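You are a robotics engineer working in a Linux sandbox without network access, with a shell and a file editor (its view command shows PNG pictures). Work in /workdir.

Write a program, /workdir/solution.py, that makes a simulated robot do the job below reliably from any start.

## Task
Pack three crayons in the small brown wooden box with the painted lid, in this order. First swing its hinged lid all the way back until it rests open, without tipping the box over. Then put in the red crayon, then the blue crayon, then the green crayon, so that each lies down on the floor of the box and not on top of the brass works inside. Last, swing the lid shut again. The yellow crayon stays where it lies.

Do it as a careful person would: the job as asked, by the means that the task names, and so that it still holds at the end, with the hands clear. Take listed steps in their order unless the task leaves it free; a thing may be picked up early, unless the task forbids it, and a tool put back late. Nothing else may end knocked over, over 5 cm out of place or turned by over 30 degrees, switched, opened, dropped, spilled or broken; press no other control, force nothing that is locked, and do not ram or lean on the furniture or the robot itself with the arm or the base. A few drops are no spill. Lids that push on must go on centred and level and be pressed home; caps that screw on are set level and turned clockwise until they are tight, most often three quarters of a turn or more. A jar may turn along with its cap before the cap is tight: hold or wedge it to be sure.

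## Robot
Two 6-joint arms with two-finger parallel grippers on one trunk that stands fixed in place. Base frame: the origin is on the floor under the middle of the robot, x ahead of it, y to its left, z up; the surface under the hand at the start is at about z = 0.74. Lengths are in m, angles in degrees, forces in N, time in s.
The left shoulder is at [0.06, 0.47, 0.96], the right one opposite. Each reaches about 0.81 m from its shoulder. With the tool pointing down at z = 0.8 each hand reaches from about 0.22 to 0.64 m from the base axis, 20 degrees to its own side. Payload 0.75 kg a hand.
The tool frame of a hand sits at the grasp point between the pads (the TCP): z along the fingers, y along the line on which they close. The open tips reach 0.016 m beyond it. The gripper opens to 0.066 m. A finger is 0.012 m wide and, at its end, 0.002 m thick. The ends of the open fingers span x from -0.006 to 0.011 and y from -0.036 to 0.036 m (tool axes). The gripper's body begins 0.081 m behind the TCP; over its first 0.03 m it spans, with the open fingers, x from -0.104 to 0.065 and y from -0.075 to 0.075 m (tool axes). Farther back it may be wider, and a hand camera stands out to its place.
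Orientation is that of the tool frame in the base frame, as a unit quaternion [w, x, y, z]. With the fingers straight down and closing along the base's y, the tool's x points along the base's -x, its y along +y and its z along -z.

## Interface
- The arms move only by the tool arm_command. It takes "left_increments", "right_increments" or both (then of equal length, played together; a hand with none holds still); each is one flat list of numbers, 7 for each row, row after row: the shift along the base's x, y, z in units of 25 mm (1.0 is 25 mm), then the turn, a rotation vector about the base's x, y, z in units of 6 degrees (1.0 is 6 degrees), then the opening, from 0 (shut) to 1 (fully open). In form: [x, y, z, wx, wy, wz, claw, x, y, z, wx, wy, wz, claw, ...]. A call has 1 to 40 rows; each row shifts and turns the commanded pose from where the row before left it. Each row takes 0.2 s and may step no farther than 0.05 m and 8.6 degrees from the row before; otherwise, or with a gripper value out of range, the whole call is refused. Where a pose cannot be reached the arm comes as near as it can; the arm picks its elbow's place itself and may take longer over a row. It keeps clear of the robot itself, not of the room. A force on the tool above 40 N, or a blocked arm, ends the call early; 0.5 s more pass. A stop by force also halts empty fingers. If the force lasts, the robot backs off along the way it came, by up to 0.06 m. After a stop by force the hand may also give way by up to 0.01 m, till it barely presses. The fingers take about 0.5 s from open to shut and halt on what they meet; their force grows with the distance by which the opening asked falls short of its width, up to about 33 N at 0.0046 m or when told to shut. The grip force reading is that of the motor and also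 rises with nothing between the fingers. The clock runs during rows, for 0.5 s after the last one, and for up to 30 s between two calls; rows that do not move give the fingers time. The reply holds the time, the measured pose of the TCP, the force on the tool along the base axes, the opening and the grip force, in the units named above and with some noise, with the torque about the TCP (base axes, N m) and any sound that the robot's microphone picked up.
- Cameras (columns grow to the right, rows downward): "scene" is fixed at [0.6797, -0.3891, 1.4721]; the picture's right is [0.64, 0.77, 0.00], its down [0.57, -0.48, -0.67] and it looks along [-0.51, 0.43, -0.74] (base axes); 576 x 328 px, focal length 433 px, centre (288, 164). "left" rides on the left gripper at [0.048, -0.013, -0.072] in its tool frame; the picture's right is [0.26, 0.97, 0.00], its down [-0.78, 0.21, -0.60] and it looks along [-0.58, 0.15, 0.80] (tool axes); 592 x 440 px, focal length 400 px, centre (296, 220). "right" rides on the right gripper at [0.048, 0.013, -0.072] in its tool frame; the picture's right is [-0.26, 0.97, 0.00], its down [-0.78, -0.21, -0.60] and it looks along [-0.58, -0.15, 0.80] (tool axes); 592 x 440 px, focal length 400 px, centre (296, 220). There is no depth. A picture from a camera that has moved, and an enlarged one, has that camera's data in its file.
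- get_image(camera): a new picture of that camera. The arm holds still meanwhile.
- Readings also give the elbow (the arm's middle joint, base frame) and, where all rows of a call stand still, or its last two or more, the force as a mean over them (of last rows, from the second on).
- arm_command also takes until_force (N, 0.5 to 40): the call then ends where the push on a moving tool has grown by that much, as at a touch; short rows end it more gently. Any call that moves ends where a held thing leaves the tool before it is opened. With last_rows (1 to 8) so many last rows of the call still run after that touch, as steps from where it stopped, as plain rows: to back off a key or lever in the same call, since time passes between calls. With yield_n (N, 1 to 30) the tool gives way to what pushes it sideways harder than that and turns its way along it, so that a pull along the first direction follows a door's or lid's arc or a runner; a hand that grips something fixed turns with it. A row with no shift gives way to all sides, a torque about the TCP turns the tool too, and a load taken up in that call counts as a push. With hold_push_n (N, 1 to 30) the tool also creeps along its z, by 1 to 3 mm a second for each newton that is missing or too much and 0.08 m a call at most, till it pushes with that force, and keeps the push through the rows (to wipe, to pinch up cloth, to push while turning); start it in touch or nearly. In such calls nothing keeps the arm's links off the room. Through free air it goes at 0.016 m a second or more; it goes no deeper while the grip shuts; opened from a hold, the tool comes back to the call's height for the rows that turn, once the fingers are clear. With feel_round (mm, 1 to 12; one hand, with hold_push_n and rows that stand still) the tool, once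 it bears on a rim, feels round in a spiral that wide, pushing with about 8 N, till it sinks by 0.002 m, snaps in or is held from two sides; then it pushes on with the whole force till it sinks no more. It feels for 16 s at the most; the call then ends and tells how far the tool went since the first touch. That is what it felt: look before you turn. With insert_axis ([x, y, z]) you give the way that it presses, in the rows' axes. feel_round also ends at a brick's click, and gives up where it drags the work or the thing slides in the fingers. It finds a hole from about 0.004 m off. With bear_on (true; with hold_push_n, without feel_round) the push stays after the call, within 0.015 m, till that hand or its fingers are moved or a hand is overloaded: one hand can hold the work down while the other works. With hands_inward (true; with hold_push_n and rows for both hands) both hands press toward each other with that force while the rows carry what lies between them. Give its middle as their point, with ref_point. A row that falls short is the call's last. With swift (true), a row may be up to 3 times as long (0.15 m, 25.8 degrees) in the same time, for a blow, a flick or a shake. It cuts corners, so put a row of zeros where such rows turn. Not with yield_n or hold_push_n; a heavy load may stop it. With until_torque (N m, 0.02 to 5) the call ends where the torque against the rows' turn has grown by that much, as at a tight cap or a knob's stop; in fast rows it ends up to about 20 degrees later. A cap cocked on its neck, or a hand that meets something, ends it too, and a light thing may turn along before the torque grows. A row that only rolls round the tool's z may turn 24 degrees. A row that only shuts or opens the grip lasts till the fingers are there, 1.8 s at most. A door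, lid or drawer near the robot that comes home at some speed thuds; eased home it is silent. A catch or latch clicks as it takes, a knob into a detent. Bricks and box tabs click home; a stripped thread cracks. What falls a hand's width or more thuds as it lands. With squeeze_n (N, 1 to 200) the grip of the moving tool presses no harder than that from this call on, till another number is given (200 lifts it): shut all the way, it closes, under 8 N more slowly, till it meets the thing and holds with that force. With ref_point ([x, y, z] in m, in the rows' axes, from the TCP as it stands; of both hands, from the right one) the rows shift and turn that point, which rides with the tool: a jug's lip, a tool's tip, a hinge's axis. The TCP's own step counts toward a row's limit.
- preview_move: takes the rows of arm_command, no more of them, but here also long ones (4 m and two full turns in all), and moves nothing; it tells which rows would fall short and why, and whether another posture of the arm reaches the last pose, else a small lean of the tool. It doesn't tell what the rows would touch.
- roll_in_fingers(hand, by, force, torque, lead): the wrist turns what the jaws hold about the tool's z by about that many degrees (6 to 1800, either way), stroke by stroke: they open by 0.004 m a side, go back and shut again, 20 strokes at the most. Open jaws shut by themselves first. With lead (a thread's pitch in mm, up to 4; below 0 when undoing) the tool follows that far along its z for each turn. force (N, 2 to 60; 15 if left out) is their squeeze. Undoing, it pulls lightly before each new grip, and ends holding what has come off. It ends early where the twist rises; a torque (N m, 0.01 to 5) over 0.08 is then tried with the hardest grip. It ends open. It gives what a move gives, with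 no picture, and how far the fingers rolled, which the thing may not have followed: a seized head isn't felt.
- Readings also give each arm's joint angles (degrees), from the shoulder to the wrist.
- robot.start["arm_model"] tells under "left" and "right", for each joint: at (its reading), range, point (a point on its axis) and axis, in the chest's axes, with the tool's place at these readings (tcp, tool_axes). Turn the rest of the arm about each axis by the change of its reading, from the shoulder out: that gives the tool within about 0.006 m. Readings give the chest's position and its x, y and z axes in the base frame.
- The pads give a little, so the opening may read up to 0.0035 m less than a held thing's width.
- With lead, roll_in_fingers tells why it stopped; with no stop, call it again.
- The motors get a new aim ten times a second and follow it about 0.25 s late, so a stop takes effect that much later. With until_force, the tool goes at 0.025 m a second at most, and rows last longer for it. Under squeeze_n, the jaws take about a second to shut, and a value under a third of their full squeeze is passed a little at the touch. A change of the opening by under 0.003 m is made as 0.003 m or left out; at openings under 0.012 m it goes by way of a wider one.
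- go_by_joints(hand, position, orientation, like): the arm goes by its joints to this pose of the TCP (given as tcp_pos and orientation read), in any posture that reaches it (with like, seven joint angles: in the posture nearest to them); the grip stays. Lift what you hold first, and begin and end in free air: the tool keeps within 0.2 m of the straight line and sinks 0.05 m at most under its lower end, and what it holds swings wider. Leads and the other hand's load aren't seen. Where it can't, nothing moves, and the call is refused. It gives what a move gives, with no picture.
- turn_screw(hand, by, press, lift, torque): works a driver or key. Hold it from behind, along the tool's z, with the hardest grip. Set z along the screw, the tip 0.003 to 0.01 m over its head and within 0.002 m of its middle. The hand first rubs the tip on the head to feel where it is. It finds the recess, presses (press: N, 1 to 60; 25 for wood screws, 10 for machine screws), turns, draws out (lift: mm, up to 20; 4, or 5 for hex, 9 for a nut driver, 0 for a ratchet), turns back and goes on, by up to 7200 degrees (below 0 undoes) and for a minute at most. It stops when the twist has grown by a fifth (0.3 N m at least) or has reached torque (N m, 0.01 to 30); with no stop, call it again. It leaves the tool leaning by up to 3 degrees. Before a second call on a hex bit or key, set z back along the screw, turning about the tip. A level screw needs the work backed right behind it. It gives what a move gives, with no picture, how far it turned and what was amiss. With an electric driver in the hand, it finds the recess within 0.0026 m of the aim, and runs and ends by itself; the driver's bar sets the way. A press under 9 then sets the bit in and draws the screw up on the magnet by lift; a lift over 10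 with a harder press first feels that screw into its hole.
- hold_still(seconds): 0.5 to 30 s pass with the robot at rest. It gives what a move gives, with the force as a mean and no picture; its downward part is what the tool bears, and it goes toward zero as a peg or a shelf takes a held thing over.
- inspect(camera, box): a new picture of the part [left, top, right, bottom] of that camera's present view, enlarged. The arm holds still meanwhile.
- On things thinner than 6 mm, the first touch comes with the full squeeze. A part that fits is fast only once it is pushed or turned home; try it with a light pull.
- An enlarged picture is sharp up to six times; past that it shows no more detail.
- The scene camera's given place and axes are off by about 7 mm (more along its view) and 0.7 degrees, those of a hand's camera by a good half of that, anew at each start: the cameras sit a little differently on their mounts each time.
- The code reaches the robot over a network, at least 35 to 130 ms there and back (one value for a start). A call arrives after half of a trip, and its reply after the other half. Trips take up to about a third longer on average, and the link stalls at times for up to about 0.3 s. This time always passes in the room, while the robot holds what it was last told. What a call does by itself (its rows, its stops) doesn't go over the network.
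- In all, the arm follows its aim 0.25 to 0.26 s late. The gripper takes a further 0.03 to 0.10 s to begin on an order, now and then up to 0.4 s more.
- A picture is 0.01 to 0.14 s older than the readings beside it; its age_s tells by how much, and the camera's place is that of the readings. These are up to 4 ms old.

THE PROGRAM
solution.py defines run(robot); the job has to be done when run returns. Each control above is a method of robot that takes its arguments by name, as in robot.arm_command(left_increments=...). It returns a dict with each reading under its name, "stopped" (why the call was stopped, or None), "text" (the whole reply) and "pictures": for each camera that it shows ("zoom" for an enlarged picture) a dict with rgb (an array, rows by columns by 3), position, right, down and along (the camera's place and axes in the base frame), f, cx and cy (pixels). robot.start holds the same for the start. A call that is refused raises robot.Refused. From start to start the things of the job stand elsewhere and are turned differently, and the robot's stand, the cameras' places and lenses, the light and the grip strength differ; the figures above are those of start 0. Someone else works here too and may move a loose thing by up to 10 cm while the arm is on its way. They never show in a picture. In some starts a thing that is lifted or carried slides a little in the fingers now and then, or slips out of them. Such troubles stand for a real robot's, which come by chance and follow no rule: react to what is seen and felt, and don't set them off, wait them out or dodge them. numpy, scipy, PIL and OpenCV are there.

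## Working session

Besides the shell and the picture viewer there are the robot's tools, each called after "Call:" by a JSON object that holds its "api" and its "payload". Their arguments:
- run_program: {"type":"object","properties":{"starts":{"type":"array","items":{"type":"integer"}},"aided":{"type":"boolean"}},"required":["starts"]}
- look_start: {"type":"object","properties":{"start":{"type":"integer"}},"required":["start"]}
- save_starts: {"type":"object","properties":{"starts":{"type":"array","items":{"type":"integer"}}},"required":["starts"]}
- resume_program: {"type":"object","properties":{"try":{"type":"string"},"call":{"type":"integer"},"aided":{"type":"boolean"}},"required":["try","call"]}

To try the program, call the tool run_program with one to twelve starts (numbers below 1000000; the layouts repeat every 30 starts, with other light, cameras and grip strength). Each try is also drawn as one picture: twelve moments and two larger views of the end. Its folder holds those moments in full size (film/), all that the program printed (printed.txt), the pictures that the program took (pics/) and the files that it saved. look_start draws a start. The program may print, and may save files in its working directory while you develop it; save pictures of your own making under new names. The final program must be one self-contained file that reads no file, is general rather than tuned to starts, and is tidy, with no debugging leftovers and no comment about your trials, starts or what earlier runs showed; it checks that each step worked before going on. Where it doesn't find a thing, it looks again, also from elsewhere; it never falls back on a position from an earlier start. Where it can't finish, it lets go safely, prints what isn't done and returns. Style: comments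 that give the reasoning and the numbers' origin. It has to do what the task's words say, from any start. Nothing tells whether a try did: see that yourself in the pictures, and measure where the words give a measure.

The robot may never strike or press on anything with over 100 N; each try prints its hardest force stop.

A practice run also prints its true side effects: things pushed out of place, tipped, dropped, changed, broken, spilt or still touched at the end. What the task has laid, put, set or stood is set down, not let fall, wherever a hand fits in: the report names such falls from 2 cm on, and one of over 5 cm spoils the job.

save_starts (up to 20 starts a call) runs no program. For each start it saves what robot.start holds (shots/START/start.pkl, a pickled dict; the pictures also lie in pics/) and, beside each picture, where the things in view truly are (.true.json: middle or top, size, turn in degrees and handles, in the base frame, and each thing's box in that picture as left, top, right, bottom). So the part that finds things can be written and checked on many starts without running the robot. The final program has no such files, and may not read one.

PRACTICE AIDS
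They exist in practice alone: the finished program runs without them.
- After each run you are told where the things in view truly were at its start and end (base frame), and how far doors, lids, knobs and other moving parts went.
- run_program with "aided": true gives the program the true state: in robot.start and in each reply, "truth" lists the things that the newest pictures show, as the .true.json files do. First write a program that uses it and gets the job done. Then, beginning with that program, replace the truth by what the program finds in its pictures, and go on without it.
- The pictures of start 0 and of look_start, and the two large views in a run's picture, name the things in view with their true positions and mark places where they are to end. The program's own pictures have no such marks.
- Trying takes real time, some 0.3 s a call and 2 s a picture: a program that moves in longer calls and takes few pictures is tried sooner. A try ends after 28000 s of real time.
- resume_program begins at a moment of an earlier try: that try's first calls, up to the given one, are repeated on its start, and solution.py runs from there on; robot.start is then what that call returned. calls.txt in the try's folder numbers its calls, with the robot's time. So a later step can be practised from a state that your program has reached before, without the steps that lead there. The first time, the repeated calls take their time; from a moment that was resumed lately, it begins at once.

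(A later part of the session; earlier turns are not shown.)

Call:
{"api": "run_program", "payload": {"starts": [3,10,12,14,17,23], "aided": true}}

```text
start 3: the program ran to its end; ended at 602 s after 214 calls; force stops 0; side effects: none; picture: runs/027_start3/film.png
truly, at the start (base frame, m): music box lid middle [0.644, 0.166, 0.816], turned to -0.0 degrees (shut 0.0, open 100.0); wax crayon middle [0.522, -0.209, 0.745], turned -145.0 degrees; music box middle [0.644, 0.168, 0.775], turned -5.0 degrees; wax crayon middle [0.343, 0.101, 0.745], turned 32.0 degrees; wax crayon middle [0.455, -0.066, 0.745], turned -73.0 degrees; wind-up lantern middle [0.269, 0.622, 0.855], turned -45.0 degrees; lantern crank middle [0.219, 0.572, 0.769], turned to -0.0 degrees (shut 0.0, open 360.0); wool winder crank middle [0.37, 0.448, 0.795], turned to 0.0 degrees (shut 0.0, open 360.0); winder cone middle [0.445, 0.445, 0.825], turned to 0.0 degrees (shut 0.0, open 360.0)
truly, at the end (base frame, m): music box lid middle [0.645, 0.19, 0.816], turned to -0.0 degrees (shut 0.0, open 100.0); wax crayon middle [0.627, 0.154, 0.765], turned 70.0 degrees; music box middle [0.646, 0.192, 0.775], turned -20.0 degrees; wax crayon middle [0.661, 0.229, 0.765], turned 69.0 degrees; wax crayon middle [0.583, 0.212, 0.765], turned 161.0 degrees; winder cone middle [0.445, 0.445, 0.825], turned to 0.0 degrees (shut 0.0, open 360.0); wool winder crank middle [0.37, 0.448, 0.795], turned to 0.0 degrees (shut 0.0, open 360.0); wool ball middle [0.328, 0.353, 0.767], turned 135.0 degrees; wind-up lantern middle [0.269, 0.622, 0.855], turned -45.0 degrees; wool ball middle [0.396, 0.288, 0.764], turned 136.0 degrees; lantern crank middle [0.219, 0.572, 0.769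], turned to -0.0 degrees (shut 0.0, open 360.0); wool winder middle [0.484, 0.407, 0.765], turned -45.0 degrees; cotton patch middle [0.12, 0.403, 0.74], its own corners [[-0.021, 0.403, 0.74], [0.12, 0.262, 0.74], [0.262, 0.403, 0.74], [0.12, 0.544, 0.74]], 100% lying open; wax crayon middle [0.29, 0.177, 0.745], turned 135.0 degrees
truly, parts that move: music box lid turns from 0 (shut) to 100 (open) degrees: -0 at the start, -0 to 100 on the way, -0 at the end; lantern crank turns from 0 (shut) to 360 (open) degrees: -0 at the start, -0 to -0 on the way, -0 at the end; wool winder crank turns from 0 (shut) to 360 (open) degrees: 0 at the start, 0 to 0 on the way, 0 at the end; winder cone turns from 0 (shut) to 360 (open) degrees: 0 at the start, 0 to 0 on the way, 0 at the end; lantern switch turns from -10 (shut) to 10 (open) degrees: -10 at the start, -10 to -10 on the way, -10 at the end; music box crank turns from 0 (shut) to 360 (open) degrees: -0 at the start, -0 to 0.8 on the way, 0.8 at the end; presser foot slides from 0 (shut) to 16 (open) mm: 0.3 at the start, 0.3 to 0.3 on the way, 0.3 at the end; sewing needle bar slides from 0 (shut) to 22 (open) mm: 0.4 at the start, 0.4 to 0.4 on the way, 0.4 at the end
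calls 215 cpu 106

start 10: the program ran to its end; ended at 633 s after 218 calls; force stops 0; side effects: none; picture: runs/027_start10/film.png
truly, at the start (base frame, m): music box lid middle [0.527, -0.074, 0.816], turned to -0.0 degrees (shut 0.0, open 100.0); wax crayon middle [0.304, -0.071, 0.745], turned -11.0 degrees; music box middle [0.527, -0.073, 0.775], turned -7.0 degrees; wax crayon middle [0.216, 0.229, 0.745], turned 66.0 degrees; wax crayon middle [0.247, 0.086, 0.745], turned -21.0 degrees; sewing run button middle [0.455, -0.26, 0.93], slid to -0.0 (shut 0.0, open 0.003); presser foot middle [0.521, -0.214, 0.858], slid to 0.0003 (shut 0.0, open 0.016); sewing machine middle [0.502, -0.365, 0.876], turned -90.0 degrees; wax crayon middle [0.28, 0.27, 0.745], turned 90.0 degrees; wool ball middle [0.433, 0.274, 0.764], turned 91.0 degrees; bobbin winder middle [0.51, -0.49, 1.014], slid to 0.0 (shut 0.0, open 0.02); stitch dial middle [0.435, -0.515, 0.9], turned to 0.0 degrees (shut 0.0, open 180.0); wool ball middle [0.432, 0.368, 0.767], turned 90.0 degrees; winder cone middle [0.58, 0.35, 0.825], turned to 0.0 degrees (shut 0.0, open 360.0); music box crank middle [0.625, -0.067, 0.769], turned to -0.0 degrees (shut 0.0, open 360.0); wool winder crank middle [0.528, 0.405, 0.795], turned to 0.0 degrees (shut 0.0, open 360.0)
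truly, at the end (base frame, m): music box lid middle [0.528, -0.073, 0.816], turned to -0.0 degrees (shut 0.0, open 100.0); music box middle [0.528, -0.072, 0.775], turned -7.0 degrees; wax crayon middle [0.462, -0.065, 0.765], turned 173.0 degrees; bobbin winder middle [0.51, -0.49, 1.014], slid to 0.0 (shut 0.0, open 0.02); stitch dial middle [0.435, -0.515, 0.9], turned to 0.0 degrees (shut 0.0, open 180.0); sewing hand wheel middle [0.51, -0.584, 0.945], turned to 0.0 degrees (shut 0.0, open 360.0); sewing machine middle [0.502, -0.365, 0.876], turned -90.0 degrees; sewing needle bar middle [0.504, -0.255, 0.875], slid to 0.0004 (shut 0.0, open 0.022); sewing machine switch middle [0.406, -0.515, 0.77], turned to -10.0 degrees (shut -10.0, open 10.0); wax crayon middle [0.28, 0.27, 0.745], turned 90.0 degrees; presser foot middle [0.521, -0.214, 0.858], slid to 0.0003 (shut 0.0, open 0.016); cotton reel middle [0.34, -0.65, 0.762], turned 90.0 degrees; cotton reel middle [0.39, -0.65, 0.762], turned 90.0 degrees; cotton reel middle [0.44, -0.65, 0.762], turned 90.0 degrees
truly, parts that move: music box lid turns from 0 (shut) to 100 (open) degrees: -0 at the start, -0 to 100 on the way, -0 at the end; sewing run button slides from 0 (shut) to 3 (open) mm: -0 at the start, -0 to -0 on the way, -0 at the end; presser foot slides from 0 (shut) to 16 (open) mm: 0.3 at the start, 0.3 to 0.3 on the way, 0.3 at the end; bobbin winder slides from 0 (shut) to 20 (open) mm: 0 at the start, 0 to 0 on the way, 0 at the end; stitch dial turns from 0 (shut) to 180 (open) degrees: 0 at the start, 0 to 0 on the way, 0 at the end; winder cone turns from 0 (shut) to 360 (open) degrees: 0 at the start, 0 to 0 on the way, 0 at the end; music box crank turns from 0 (shut) to 360 (open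) degrees: -0 at the start, -0.1 to -0 on the way, -0.1 at the end; wool winder crank turns from 0 (shut) to 360 (open) degrees: 0 at the start, 0 to 0 on the way, 0 at the end
calls 219 cpu 135

start 12: the program ran to its end; ended at 600 s after 203 calls; force stops 1, the hardest at 40 N; side effects: none; picture: runs/027_start12/film.png
truly, at the start (base frame, m): music box lid middle [0.547, 0.028, 0.816], turned to -0.0 degrees (shut 0.0, open 100.0); wax crayon middle [0.221, -0.127, 0.745], turned -107.0 degrees; music box middle [0.546, 0.027, 0.775], turned 116.0 degrees; wax crayon middle [0.253, 0.315, 0.745], turned -94.0 degrees; wax crayon middle [0.286, 0.11, 0.745], turned 123.0 degrees; sewing run button middle [0.455, -0.26, 0.93], slid to -0.0 (shut 0.0, open 0.003); presser foot middle [0.521, -0.214, 0.858], slid to 0.0003 (shut 0.0, open 0.016); wool ball middle [0.433, 0.274, 0.764], turned 91.0 degrees; wax crayon middle [0.28, 0.27, 0.745], turned 90.0 degrees; wool ball middle [0.432, 0.368, 0.767], turned 90.0 degrees; music box crank middle [0.488, 0.106, 0.769], turned to -0.0 degrees (shut 0.0, open 360.0); winder cone middle [0.58, 0.35, 0.825], turned to 0.0 degrees (shut 0.0, open 360.0); wool winder crank middle [0.528, 0.405, 0.795], turned to 0.0 degrees (shut 0.0, open 360.0); sewing machine middle [0.502, -0.365, 0.876], turned -90.0 degrees; wool winder middle [0.58, 0.295, 0.765], turned -90.0 degrees; wool ball middle [0.68, -0.001, 0.767], turned 90.0 degrees
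truly, at the end (base frame, m): music box lid middle [0.547, 0.023, 0.816], turned to -0.0 degrees (shut 0.0, open 100.0); wax crayon middle [0.58, 0.047, 0.765], turned 22.0 degrees; music box middle [0.546, 0.023, 0.775], turned 112.0 degrees; wax crayon middle [0.506, 0.013, 0.765], turned 24.0 degrees; bobbin winder middle [0.51, -0.49, 1.014], slid to 0.0 (shut 0.0, open 0.02); stitch dial middle [0.435, -0.515, 0.9], turned to 0.0 degrees (shut 0.0, open 180.0); sewing hand wheel middle [0.51, -0.584, 0.945], turned to 0.0 degrees (shut 0.0, open 360.0); sewing machine middle [0.502, -0.365, 0.876], turned -90.0 degrees; sewing needle bar middle [0.504, -0.255, 0.875], slid to 0.0004 (shut 0.0, open 0.022); sewing machine switch middle [0.406, -0.515, 0.77], turned to -10.0 degrees (shut -10.0, open 10.0); wool ball middle [0.432, 0.368, 0.767], turned 90.0 degrees; presser foot middle [0.521, -0.214, 0.858], slid to 0.0003 (shut 0.0, open 0.016); wool winder crank middle [0.528, 0.405, 0.795], turned to 0.0 degrees (shut 0.0, open 360.0); wax crayon middle [0.28, 0.27, 0.745], turned 90.0 degrees; wool ball middle [0.433, 0.274, 0.764], turned 91.0 degrees; winder cone middle [0.58, 0.35, 0.825], turned to 0.0 degrees (shut 0.0, open 360.0)
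truly, parts that move: music box lid turns from 0 (shut) to 100 (open) degrees: -0 at the start, -0 to 100 on the way, -0 at the end; sewing run button slides from 0 (shut) to 3 (open) mm: -0 at the start, -0 to -0 on the way, -0 at the end; presser foot slides from 0 (shut) to 16 (open) mm: 0.3 at the start, 0.3 to 0.3 on the way, 0.3 at the end; music box crank turns from 0 (shut) to 360 (open) degrees: -0 at the start, -0 to 0.4 on the way, 0.4 at the end; winder cone turns from 0 (shut) to 360 (open) degrees: 0 at the start, 0 to 0 on the way, 0 at the end; wool winder crank turns from 0 (shut) to 360 (open) degrees: 0 at the start, 0 to 0 on the way, 0 at the end; lantern crank turns from 0 (shut) to 360 (open) degrees: -0 at the start, -0 to -0 on the way, -0 at the end; bobbin winder slides from 0 (shut) to 20 (open) mm: 0 at the start, 0 to 0 on the way, 0 at the end
Setback: stopped in row 3 (right hand): the force on the tool passed its limit at 40 N (the readings are from after the
calls 204 cpu 136

start 14: the program ran to its end; ended at 616 s after 218 calls; force stops 0; side effects: none; picture: runs/027_start14/film.png
truly, at the start (base frame, m): music box lid middle [0.573, -0.067, 0.816], turned to -0.0 degrees (shut 0.0, open 100.0); wax crayon middle [0.3, -0.278, 0.745], turned -91.0 degrees; music box middle [0.572, -0.066, 0.775], turned 27.0 degrees; wax crayon middle [0.261, 0.143, 0.745], turned -138.0 degrees; wax crayon middle [0.316, -0.122, 0.745], turned -51.0 degrees; sewing run button middle [0.505, -0.31, 0.93], slid to -0.0 (shut 0.0, open 0.003); presser foot middle [0.571, -0.264, 0.858], slid to 0.0003 (shut 0.0, open 0.016); sewing machine middle [0.552, -0.415, 0.876], turned -90.0 degrees; bobbin winder middle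 [0.56, -0.54, 1.014], slid to 0.0 (shut 0.0, open 0.02); wax crayon middle [0.33, 0.22, 0.745], turned 90.0 degrees; sewing machine switch middle [0.456, -0.565, 0.77], turned to -10.0 degrees (shut -10.0, open 10.0); wool ball middle [0.483, 0.224, 0.764], turned 91.0 degrees
truly, at the end (base frame, m): music box lid middle [0.573, -0.061, 0.816], turned to -0.0 degrees (shut 0.0, open 100.0); wax crayon middle [0.553, -0.024, 0.765], turned 115.0 degrees; music box middle [0.572, -0.06, 0.775], turned 25.0 degrees; wax crayon middle [0.591, -0.097, 0.765], turned 115.0 degrees; sewing run button middle [0.505, -0.31, 0.93], slid to -0.0 (shut 0.0, open 0.003); bobbin winder middle [0.56, -0.54, 1.014], slid to 0.0 (shut 0.0, open 0.02); stitch dial middle [0.485, -0.565, 0.9], turned to 0.0 degrees (shut 0.0, open 180.0); sewing machine middle [0.552, -0.415, 0.876], turned -90.0 degrees; cotton patch middle [0.37, 0.5, 0.74], its own corners [[0.27, 0.6, 0.74], [0.27, 0.4, 0.74], [0.47, 0.4, 0.74], [0.47, 0.6, 0.74]], 100% lying open; sewing machine switch middle [0.456, -0.565, 0.77], turned to -10.0 degrees (shut -10.0, open 10.0); presser foot middle [0.571, -0.264, 0.858], slid to 0.0003 (shut 0.0, open 0.016); wool ball middle [0.482, 0.318, 0.767], turned 90.0 degrees; wax crayon middle [0.33, 0.22, 0.745], turned 90.0 degrees; wool winder crank middle [0.578, 0.355, 0.795], turned to 0.0 degrees (shut 0.0, open 360.0); wool ball middle [0.483, 0.224, 0.764], turned 91.0 degrees; cotton reel middle [0.39, -0.7, 0.762], turned 90.0 degrees
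truly, parts that move: music box lid turns from 0 (shut) to 100 (open) degrees: -0 at the start, -0 to 100 on the way, -0 at the end; sewing run button slides from 0 (shut) to 3 (open) mm: -0 at the start, -0 to -0 on the way, -0 at the end; presser foot slides from 0 (shut) to 16 (open) mm: 0.3 at the start, 0.3 to 0.3 on the way, 0.3 at the end; bobbin winder slides from 0 (shut) to 20 (open) mm: 0 at the start, 0 to 0 on the way, 0 at the end; sewing machine switch turns from -10 (shut) to 10 (open) degrees: -10 at the start, -10 to -10 on the way, -10 at the end; wool winder crank turns from 0 (shut) to 360 (open) degrees: 0 at the start, 0 to 0 on the way, 0 at the end; winder cone turns from 0 (shut) to 360 (open) degrees: 0 at the start, 0 to 0 on the way, 0 at the end; lantern crank turns from 0 (shut) to 360 (open) degrees: -0 at the start, -0 to -0 on the way, -0 at the end
calls 219 cpu 128

start 17: the program ran to its end; ended at 1047 s after 370 calls; force stops 12, the hardest at 40 N; side effects: none; picture: runs/027_start17/film.png
truly, at the start (base frame, m): music box lid middle [0.585, -0.05, 0.816], turned to -0.0 degrees (shut 0.0, open 100.0); wax crayon middle [0.276, -0.11, 0.745], turned 11.0 degrees; music box middle [0.584, -0.049, 0.775], turned 38.0 degrees; wax crayon middle [0.262, 0.107, 0.745], turned -170.0 degrees; wax crayon middle [0.295, -0.002, 0.745], turned 99.0 degrees; sewing run button middle [0.505, -0.26, 0.93], slid to -0.0 (shut 0.0, open 0.003); presser foot middle [0.571, -0.214, 0.858], slid to 0.0003 (shut 0.0, open 0.016); sewing machine middle [0.552, -0.365, 0.876], turned -90.0 degrees; wax crayon middle [0.33, 0.27, 0.745], turned 90.0 degrees; bobbin winder middle [0.56, -0.49, 1.014], slid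 to 0.0 (shut 0.0, open 0.02); stitch dial middle [0.485, -0.515, 0.9], turned to 0.0 degrees (shut 0.0, open 180.0); wool ball middle [0.483, 0.274, 0.764], turned 91.0 degrees
truly, at the end (base frame, m): music box lid middle [0.54, 0.022, 0.866], turned to 100.0 degrees (shut 0.0, open 100.0); music box middle [0.576, -0.039, 0.775], turned 31.0 degrees; wax crayon middle [0.596, -0.075, 0.765], turned 121.0 degrees; wax crayon middle [0.344, 0.078, 0.745], turned 12.0 degrees; bobbin winder middle [0.56, -0.49, 1.014], slid to 0.0 (shut 0.0, open 0.02); stitch dial middle [0.485, -0.515, 0.9], turned to 0.0 degrees (shut 0.0, open 180.0); sewing machine middle [0.552, -0.365, 0.876], turned -90.0 degrees; wax crayon middle [0.33, 0.27, 0.745], turned 90.0 degrees; cotton reel middle [0.39, -0.65, 0.762], turned 90.0 degrees; presser foot middle [0.571, -0.214, 0.858], slid to 0.0003 (shut 0.0, open 0.016); cotton reel middle [0.44, -0.65, 0.762], turned 90.0 degrees; cotton reel middle [0.49, -0.65, 0.762], turned 90.0 degrees
truly, parts that move: music box lid turns from 0 (shut) to 100 (open) degrees: -0 at the start, -0 to 100 on the way, 100 at the end; sewing run button slides from 0 (shut) to 3 (open) mm: -0 at the start, -0 to -0 on the way, -0 at the end; presser foot slides from 0 (shut) to 16 (open) mm: 0.3 at the start, 0.3 to 0.3 on the way, 0.3 at the end; bobbin winder slides from 0 (shut) to 20 (open) mm: 0 at the start, 0 to 0 on the way, 0 at the end; stitch dial turns from 0 (shut) to 180 (open) degrees: 0 at the start, 0 to 0 on the way, 0 at the end; winder cone turns from 0 (shut) to 360 (open) degrees: 0 at the start, 0 to 0 on the way, 0 at the end; sewing machine switch turns from -10 (shut) to 10 (open) degrees: -10 at the start, -10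 to -10 on the way, -10 at the end; wool winder crank turns from 0 (shut) to 360 (open) degrees: 0 at the start, 0 to 0 on the way, 0 at the end
Setback: stopped in row 5 (right hand): the force on the tool passed its limit at 40 N (the readings are from after the
Setback: stopped in row 4 (right hand): the force on the tool passed its limit at 40 N (the readings are from after the
Setback: stopped in row 4 (right hand): the force on the tool passed its limit at 40 N (the readings are from after the
Setback: stopped in row 3 (right hand): the force on the tool passed its limit at 40 N (the readings are from after the
Setback: stopped in row 4 (right hand): the force on the tool passed its limit at 40 N (the readings are from after the
Setback: the fingers missed the green crayon
Setback: the fingers missed the green crayon
Setback: the fingers missed the green crayon
Setback: stopped in row 5 (right hand): the force on the tool passed its limit at 40 N (the readings are from after the
Setback: stopped in row 3 (right hand): the force on the tool passed its limit at 40 N (the readings are from after the
Setback: stopped in row 3 (right hand): the force on the tool passed its limit at 40 N (the readings are from after the
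Setback: stopped in row 3 (right hand): the force on the tool passed its limit at 40 N (the readings are from after the
Not done: pack the green crayon, shut the lid
calls 371 cpu 237

start 23: the program ran to its end; ended at 1173 s after 395 calls; force stops 3, the hardest at 40 N; side effects: none; picture: runs/027_start23/film.png
truly, at the start (base frame, m): music box lid middle [0.552, 0.008, 0.816], turned to -0.0 degrees (shut 0.0, open 100.0); wax crayon middle [0.316, -0.111, 0.745], turned -56.0 degrees; music box middle [0.551, 0.009, 0.775], turned 38.0 degrees; wax crayon middle [0.42, 0.154, 0.745], turned -48.0 degrees; wax crayon middle [0.298, 0.124, 0.745], turned 50.0 degrees; sewing run button middle [0.555, -0.26, 0.93], slid to -0.0 (shut 0.0, open 0.003); sewing needle bar middle [0.604, -0.255, 0.875], slid to 0.0004 (shut 0.0, open 0.022); presser foot middle [0.621, -0.214, 0.858], slid to 0.0003 (shut 0.0, open 0.016); wax crayon middle [0.38, 0.27, 0.745], turned 90.0 degrees; music box crank middle [0.616, 0.082, 0.769], turned to -0.0 degrees (shut 0.0, open 360.0); sewing machine middle [0.602, -0.365, 0.876], turned -90.0 degrees; wool ball middle [0.533, 0.274, 0.764], turned 91.0 degrees
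truly, at the end (base frame, m): music box lid middle [0.502, 0.077, 0.866], turned to 100.0 degrees (shut 0.0, open 100.0); wax crayon middle [0.519, 0.051, 0.765], turned 125.0 degrees; music box middle [0.544, 0.02, 0.775], turned 36.0 degrees; wax crayon middle [0.493, -0.021, 0.782], turned -178.0 degrees; stitch dial middle [0.535, -0.515, 0.9], turned to 0.0 degrees (shut 0.0, open 180.0); sewing hand wheel middle [0.61, -0.584, 0.945], turned to 0.0 degrees (shut 0.0, open 360.0); sewing machine middle [0.602, -0.365, 0.876], turned -90.0 degrees; wax crayon middle [0.38, 0.27, 0.745], turned 90.0 degrees; sewing machine switch middle [0.506, -0.515, 0.77], turned to -10.0 degrees (shut -10.0, open 10.0); cotton patch middle [0.42, 0.55, 0.74], its own corners [[0.32, 0.65, 0.74], [0.32, 0.45, 0.74], [0.52, 0.45, 0.74], [0.52, 0.65, 0.74]], 100% lying open; wool ball middle [0.532, 0.368, 0.767], turned 90.0 degrees; cotton reel middle [0.44, -0.65, 0.762], turned 90.0 degrees; wool ball middle [0.533, 0.274, 0.764], turned 91.0 degrees; cotton reel middle [0.49, -0.65, 0.762], turned 90.0 degrees; wool winder crank middle [0.628, 0.405, 0.795], turned to 0.0 degrees (shut 0.0, open 360.0)
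truly, parts that move: music box lid turns from 0 (shut) to 100 (open) degrees: -0 at the start, -0 to 100 on the way, 100 at the end; sewing run button slides from 0 (shut) to 3 (open) mm: -0 at the start, -0 to -0 on the way, -0 at the end; sewing needle bar slides from 0 (shut) to 22 (open) mm: 0.4 at the start, 0.4 to 0.4 on the way, 0.4 at the end; presser foot slides from 0 (shut) to 16 (open) mm: 0.3 at the start, 0.3 to 0.3 on the way, 0.3 at the end; music box crank turns from 0 (shut) to 360 (open) degrees: -0 at the start, -0.2 to -0 on the way, -0.2 at the end; wool winder crank turns from 0 (shut) to 360 (open) degrees: 0 at the start, 0 to 0 on the way, 0 at the end; stitch dial turns from 0 (shut) to 180 (open) degrees: 0 at the start, 0 to 0 on the way, 0 at the end; sewing hand wheel turns from 0 (shut) to 360 (open) degrees: 0 at the start, 0 to 0 on the way, 0 at the end
Setback: stopped in row 2 (right hand): the force on the tool passed its limit at 40 N (the readings are from after the
Setback: stopped in row 4 (right hand): the force on the tool passed its limit at 40 N (the readings are from after the
Setback: stopped in row 4 (right hand): the force on the tool passed its limit at 40 N (the readings are from after the
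Not done: pack the green crayon, shut the lid
calls 396 cpu 159
```

```bash
cd /workdir; ls; ls dev src; wc -l src/*; ls runs 2>/dev/null | tail -20
```

```text
dev
pics
runs
shots
solution.py
src
start0
tmp
dev:
__pycache__
ba0.py
build.sh
e1.py
ed.py
exp.py
exp009.py
fing0.py
harness.py
lib0.py
mj.py
mk_inbox.py
mont.py
n.sh
ov0.py
pics.py
redo.py
replay.py
sm.sh
sol.py
stub.py
t0.py
t1.py
t_all.py
t_col.py
t_col2.py
t_err.py
t_find.py
t_fr.py
t_fr2.py
t_fr3.py
t_fr4.py
t_grip.py
t_inbox.py
t_k.py
t_lay.py
t_m.py
t_m1.py
t_m2.py
t_m3.py
t_m4.py
t_mach.py
t_mask.py
t_pack.py
t_plan.py
t_press.py
t_reg0.py
t_shape.py
t_x.py
t_z.py
tile.py
tl.py
ut.py

src:
p1_geom.py
p2_edges.py
p3_find.py
p4_belief.py
p5_plan.py
p6_arm.py
p7_job.py
   242 src/p1_geom.py
   298 src/p2_edges.py
   202 src/p3_find.py
   132 src/p4_belief.py
   416 src/p5_plan.py
   120 src/p6_arm.py
   606 src/p7_job.py
  2016 total
021_start0
022_start0
023_start1
023_start2
023_start4
023_start5
024_start3
024_start4
024_start6
024_start7
024_start8
024_start9
025_start3
026_start3
027_start10
027_start12
027_start14
027_start17
027_start23
027_start3
```

```bash
cd /workdir; cat dev/n.sh dev/sm.sh dev/build.sh dev/stub.py; cat dev/harness.py
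```

```text
#!/bin/bash
# n.sh run [from] [to] : condensed notes
awk -v a=${2:-0} -v b=${3:-99999} '$1>=a && $1<=b' /workdir/runs/$1/notes.txt | grep -v -E "^ *[0-9]+ +(press (left|right)|pinch (left|right)|push (left|right)|snap|far |notice [a-z]+ 0 None)" | sed 's/ inbox / /g' | cut -c1-${W:-175}
#!/bin/bash
for d in /workdir/runs/$1*; do echo "== $(basename $d)"; grep -h machine $d/notes.txt | tail -2 | cut -c5- | tr '\n' ' '; echo; grep -B1 "Done: pack" $d/notes.txt | grep "in box" | sed 's/err.*true/ true/; s/inbox//g; s/in box//; s/ z .*//' | tr '\n' ' '; echo; done
#!/bin/bash
cd /workdir; cat src/p*.py > dev/sol.py
import sys; sys.path.insert(0,'/workdir/dev')
from harness import run
"""Dev wrapper: logs every call, compares beliefs with the truth in aided runs."""
import sys; sys.path.insert(0,'/workdir/dev')
import sol, pickle, time, traceback, builtins
from sol import *
SOURCE=open(sol.__file__).read()
class Rec:
    def __init__(s,robot):
        s.r=robot; s.start=robot.start; s.Refused=robot.Refused; s.log=[('start',{},dict(robot.start))]; s.truth=robot.start.get('truth'); s.f=open('notes.txt','w',buffering=1); s.aided=bool(s.truth)
    def __getattr__(s,n):
        def call(**k):
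            o=getattr(s.r,n)(**k); s.log.append((n,k,o))
            if o.get('truth') and o.get('pictures'): s.truth=o['truth']
            return o
        return call
def fmt(a):
    if isinstance(a,(float,np.floating)): return f'{a:.3g}'
    if isinstance(a,(list,tuple,np.ndarray)): return '['+' '.join(fmt(x) for x in a)+']'
    return str(a)
def tbox(T):
    b=[t for t in T or () if t['name']=='music box']
    return (shift([*b[0]['centre'][:2],0.74])@turn(EZ,b[0]['yaw']*DEG),b[0]['tilt']) if b else (None,None)
def cmp_crayon(R,job,P):
    B,_=tbox(R.truth); C=[t for t in R.truth or () if t['name']=='wax crayon']; p=crayon_place(P)
    o=f" inbox {fmt((crayon_place(inverse(job.belief.box())@P)/[MM,MM,MM,DEG,DEG]).round(1))}"
    if not C: return o
    t=min(C,key=lambda t:length(t['centre']-origin(P)))
    o+=f" err {fmt(((origin(P)-t['centre'])/MM).round(1))} yaw {(p[3]/DEG-t['yaw']-90+180)%360-180:.0f} dip {p[4]/DEG:.0f}/{t['tilt']}"
    if B is not None and length(origin(B)-t['centre'])<.2: o+=f" true inbox {fmt((carry(inverse(B),t['centre'])/MM).round())} z {fmt((np.array(t['foot_top_z'])-.74)/MM)}"
    return o
def make_note(R):
    def note(*a,box=None,crayon=None,miss=None,held=None,peek=None,machine=None):
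        o=f'{len(R.log)-1:3d} '+' '.join(fmt(x) for x in a)
        if peek and R.aided: R.get_image(camera=held[1].hand); R.get_image(camera='scene'); box=peek
        if box:
            B,tilt=tbox(R.truth); L=[t['now'] for t in R.truth or () if t['name']=='music box lid']
            o+=f" box {fmt((box.belief.get('box')/[MM,MM,DEG]).round())} lid {box.belief.lid()/DEG:.1f}"
            if B is not None: D=inverse(B)@box.belief.box(); o+=f" /{fmt(L)} err {fmt((origin(D)[:2]/MM).round(1))} {rotation_vector(D)[2]/DEG:.1f}"+(f' TILT {tilt}' if tilt else '')
        if machine and machine.machine is not None:
            o+=fmt([*origin(machine.machine)[:2],rotation_vector(machine.machine)[2]/DEG])
            M=[t for t in R.start.get('truth') or () if t['name']=='sewing machine']
            if M: o+=f" true {M[0]['centre']} {M[0]['yaw']+90}"
        if crayon: o+=cmp_crayon(R,crayon,crayon.crayon())
        if held: o+=cmp_crayon(R,held[0],held[1].tool()@held[0].held)
        if miss:
            F=[e[2][miss[0].hand+'_contact_force'] for e in R.log if miss[0].hand+'_contact_force' in e[2]][-1]
            o+=f" miss {fmt(((origin(miss[0].tool())-origin(miss[1]))/MM).round(1))} {length(rotation_vector(inverse(miss[1])@miss[0].tool()))/DEG:.1f} F {fmt(F)}"
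        print(o,file=R.f)
    return note
STATES={}
def snap(job,name):
    R=job.robot; keep={id(R):R}
    for k in ('first_views','lenses'): keep[id(getattr(job,k))]=getattr(job,k)
    d=copy.deepcopy(job.__dict__,keep); d['robot']=None
    for a in d['arms'].values(): a.robot=None
    STATES.setdefault(len(R.log)-1,d); sol.note('snap',name)
def wrap(name):
    f=getattr(sol.Job,name)
    def g(job,*a,**k): snap(job,name); return f(job,*a,**k)
    setattr(sol.Job,name,g)
for n in ('pack','put_in','swing_lid'): wrap(n)
def restore(R,run,call):
    job=sol.Job.__new__(sol.Job); job.__dict__.update(pickle.load(open(f'/workdir/runs/{run}/states.pkl','rb'))[call]); job.robot=R
    for a in job.arms.values(): a.robot=R
    R.log=[('skip',{},{})]*call+R.log; R.aided=True
    return job
def run(robot,resume=None,body=None):
    R=Rec(robot); sol.note=make_note(R); t=time.process_time(); open('sol_used.txt','w').write(SOURCE)
    def pr(*a):
        sol.note('##',*a)
        if a[0]!='Done:': builtins.print(*[str(x)[:110] for x in a])
    sol.print=pr
    try:
        if resume: body(restore(R,*resume))
        else: sol.run(R)
    except Exception: traceback.print_exc(); traceback.print_exc(file=R.f)
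    finally:
        pickle.dump(R.log,open('log.pkl','wb')); pickle.dump(STATES,open('states.pkl','wb')); print('calls',len(R.log),'cpu',round(time.process_time()-t))
```

```bash
cd /workdir; cat src/p1_geom.py
```

```text
import contextlib
import copy
import itertools

import cv2
import numpy as np
from scipy import ndimage
from scipy.spatial.transform import Rotation

DEG = np.pi / 180
MM = 1e-3
EX, EY, EZ = np.eye(3)
HANDS = ("left", "right")
def note(*a, **k): pass #DEV


# ---------------------------------------------------------------------------
# Poses (4 x 4 matrices; all of these also take stacks of them)
# ---------------------------------------------------------------------------

def unit(v):
    v = np.asarray(v, float)
    return v / (np.linalg.norm(v, axis=-1, keepdims=True) + 1e-12)


def length(v):
    return np.linalg.norm(v, axis=-1)


def shift(v):
    v = np.asarray(v, float)
    pose = np.tile(np.eye(4), v.shape[:-1] + (1, 1))
    pose[..., :3, 3] = v
    return pose


def turn(axis, angle=1.0):
    """Rotation about an axis through the origin, or by a rotation vector."""
    v = np.asarray(axis, float) * np.asarray(angle, float)[..., None]
    pose = shift(np.zeros_like(v))
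    pose[..., :3, :3] = Rotation.from_rotvec(v.reshape(-1, 3)).as_matrix().reshape(v.shape + (3,))
    return pose


def rotation_vector(pose):
    flat = Rotation.from_matrix(pose[..., :3, :3].reshape(-1, 3, 3)).as_rotvec()
    return flat.reshape(pose.shape[:-2] + (3,))


def inverse(pose):
    return np.linalg.inv(pose)


def origin(pose):
    return pose[..., :3, 3]


def carry(pose, points):
    """A point (3) or points (n x 3) of a pose's frame, in the frame around it."""
    points = np.asarray(points, float)
    if points.ndim == 1:
        return pose[..., :3, :3] @ points + origin(pose)
    return points @ np.swapaxes(pose[..., :3, :3], -1, -2) + origin(pose)[..., None, :]


def small_motion(six):
    return shift(six[:3]) @ turn(six[3:6])


# ---------------------------------------------------------------------------
# The arm
# ---------------------------------------------------------------------------

# Link lengths and joint ranges as in robot.start["arm_model"].
SHOULDER = {"left": np.array([0.06, 0.47, 0.96]), "right": np.array([0.06, -0.47, 0.96])}
UPPER_ARM, FOREARM, WRIST_TO_TCP = 0.30586, 0.3, 0.19972
ELBOW_KINK = 11.226 * DEG
FULL_OPENING = 0.066
DOWN = turn(EY, np.pi)


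def forward(hand, q):
    """Tool pose for waist, shoulder, elbow, forearm roll, wrist pitch and wrist roll."""
    q = np.moveaxis(np.asarray(q, float), -1, 0)
    upper = UPPER_ARM * np.array([np.sin(ELBOW_KINK), 0, np.cos(ELBOW_KINK)])
    return (shift(SHOULDER[hand]) @ turn(EZ, q[0]) @ turn(EY, q[1]) @ shift(upper)
            @ turn(EY, q[2]) @ shift(FOREARM * EZ) @ turn(EZ, q[3]) @ turn(EY, q[4])
            @ turn(EZ, q[5]) @ shift(WRIST_TO_TCP * EZ))


def joints(hand, tool):
    """The elbow-up solution; out of reach it comes with a straight elbow."""
    wrist = carry(tool, -WRIST_TO_TCP * EZ) - SHOULDER[hand]
    waist = np.arctan2(wrist[..., 1], wrist[..., 0])
    cosine = (length(wrist) ** 2 - UPPER_ARM ** 2 - FOREARM ** 2) / (2 * UPPER_ARM * FOREARM)
    bend = np.arccos(np.clip(cosine, -1, 1))
    upper = (np.arctan2(length(wrist[..., :2]), wrist[..., 2])
             - np.arctan2(FOREARM * np.sin(bend), UPPER_ARM + FOREARM * np.cos(bend)))
    m = turn(EY, -upper - bend) @ turn(EZ, -waist) @ tool
    return np.stack([waist, upper - ELBOW_KINK, bend + ELBOW_KINK,
                     np.arctan2(m[..., 1, 2], m[..., 0, 2]),
                     np.arccos(np.clip(m[..., 2, 2], -1, 1)),
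                     np.arctan2(m[..., 2, 1], -m[..., 2, 0])], axis=-1)


def tcp_slope(hand, q, point=(0, 0, 0)):
    """For each joint, how the TCP, or another point of the tool, moves with it."""
    return (carry(forward(hand, q + 1e-5 * np.eye(6)), point) - carry(forward(hand, q), point)) / 1e-5


def nominal_mount(hand):
    """The hand camera in the tool frame, as the pictures' data give it."""
    side = 1 if hand == "left" else -1
    along = unit([-0.5768, 0.1530 * side, 0.8024])
    right = unit(np.cross(along, EZ))
    mount = shift([0.0484, -0.0128 * side, -0.0725])
    mount[:3, :3] = np.stack([right, np.cross(along, right), along], axis=1)
    return mount


# ---------------------------------------------------------------------------
# Shapes (sizes measured in calibrated pictures)
# ---------------------------------------------------------------------------

def block(x, y, z):
    """Low and high corner of a cuboid, from three ranges in mm."""
    return np.array([x, y, z], float).T * MM


def corners(cuboid):
    return np.array(list(itertools.product(*cuboid.T)))


def displacement(cuboid, before, after):
    return length(carry(after, corners(cuboid)) - carry(before, corners(cuboid))).max()


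def grown(cuboid, by):
    return cuboid + np.array([[-by], [by]])


def lattice(cuboid, counts):
    return np.array(list(itertools.product(*map(np.linspace, *cuboid, counts))))


def distance_to(cuboid, points):
    """Signed distance of points from a cuboid."""
    d = np.maximum(cuboid[0] - points, points - cuboid[1])
    return length(np.maximum(d, 0)) + np.minimum(d.max(-1), 0)


# Box frame: origin on the table under the box's middle, x along the hinge
# towards the crank, y towards the hinge, z up. Lid and tab are given shut.
TABLE_Z = 0.74
BODY = block((-80, 80), (-55, 55), (0, 70))
HOLLOW = block((-72, 72), (-47, 47), (20, 70))
LID = block((-80.2, 80.2), (-55.2, 55.3), (70.5, 81))
TAB = block((-19.6, 19.6), (-68.2, -55), (74, 79.5))
COMB = block((-49.3, 49.3), (-34.2, -12), (31, 34))
WORKS = block((-50, 50), (-34, 5), (20, 34))
BARREL_AXIS, BARREL_RADIUS, BARREL_HALF = np.array([0, 18, 38]) * MM, 13 * MM, 50 * MM
HINGE = np.array([0, 55.2, 69.8]) * MM
LID_OPEN = 100 * DEG
ROUNDING = {"body": 4 * MM, "lid": 4.2 * MM, "tab": 2.4 * MM}

# Crayon frame: origin in its middle, x towards the point.
CRAYON_HALF, CRAYON_RADIUS, CONE_START = 45 * MM, 5 * MM, 31 * MM
CRAYON = block((-45, 45), (-5, 5), (-5, 5))
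BAND = np.array([-31.8, -17.8]) * MM

# The sewing machine, from the table under its middle with y towards its blue head.
MACHINE_BED = block((-90, 90), (-200, 205), (0, 60))
MACHINE_HEAD = block((-45, 45), (73, 145), (135, 255))
MACHINE_FRAME = block((-55, 55), (-200, 145), (60, 265))
MACHINE_LEVER = block((5, 35), (120, 185), (110, 140))
# It stands square on the table, so it also tells where the window sill overhangs from behind.
SILL = block((160, 900), (-2000, 2000), (245, 325))
WALL = block((230, 900), (-2000, 2000), (0, 2000))

# The robot's own deck (base frame), and a finger from its pad's plane outward (tool frame).
DECK = block((-250, 185), (-620, 620), (780, 835))
FINGER_END = np.array([(8, 0, 16), (-1.8, 0, 16), (8, 2, 16), (-1.8, 2, 16)]) * MM
FINGER_WAIST = np.array([(24, 5.5, -44), (-23, 5, -44), (20.2, 27.8, -44), (-18, 27.8, -44)]) * MM
FINGER_ROOT = np.array([(26, 8, -60), (-23, 8, -81), (26, 38, -62), (-18, 42, -81)]) * MM


def lid_pose(angle):
    return shift(HINGE) @ turn(-EX, angle) @ shift(-HINGE)


def on_table(place):
    """The pose for x, y and a turn about the vertical."""
    return shift(place * [1, 1, 0] + TABLE_Z * EZ) @ turn(EZ, place[..., 2])


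def crayon_pose(place):
    """The pose for x, y, z, the heading of the point and how far it dips."""
    return shift(place[..., :3]) @ turn(EZ, place[..., 3]) @ turn(EY, place[..., 4])


def crayon_place(pose):
    x, y, z = pose[:3, 0]
    return np.array([*origin(pose), np.arctan2(y, x), np.arctan2(-z, np.hypot(x, y))])


def along_crayon(millimetres):
    return np.outer(millimetres, MM * EX)


def both_fingers(points, opening):
    return [(points + opening / 2 * EY) * [1, side, 1] for side in (-1, 1)]


def gripper_spheres(hand):
    """Centres and radii that cover the gripper behind its fingers (tool frame)."""
    rail = [(x, y, -96, 16) for x in (-8, 20) for y in (-47, -24, 0, 24, 47)]
    rail += [(x, y, z, 2) for x in (-18, 30) for y in (-60, 60) for z in (-83, -110)]
    cameras = [(54, -14 if hand == "left" else 14, -81, 13), (-76, 0, -112, 31), (-42, 0, -125, 25)]
    wrist = [(0, 0, -135, 34), (0, 0, -168, 36), (-32, 0, -172, 30), (0, 0, -200, 38)]
    return np.array(rail + cameras + wrist) * MM


def elbow(hand, q):
    reach, rise = np.sin(q[..., 1] + ELBOW_KINK), np.cos(q[..., 1] + ELBOW_KINK)
    return SHOULDER[hand] + UPPER_ARM * np.stack(
        [reach * np.cos(q[..., 0]), reach * np.sin(q[..., 0]), rise], axis=-1)


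def optimise(score, crowd, spread, rounds=6, bounds=(-np.inf, np.inf), keep=24, brood=16):
    """The best of a crowd of candidates that is bred on with ever smaller steps, and its score."""
    rng = np.random.default_rng(len(crowd))
    values = score(crowd)
    for k in range(rounds):
        best = np.argsort(-values)[:keep]
        young = np.repeat(crowd[best], brood, axis=0)
        young = np.clip(young + rng.normal(size=young.shape) * spread * 0.65 ** k, *bounds)
        crowd, values = np.vstack([crowd[best], young]), np.hstack([values[best], score(young)])
    return crowd[values.argmax()], values.max()


def scatter(low, high, count):
    return np.random.default_rng(count).uniform(low, high, (count, len(low)))
```

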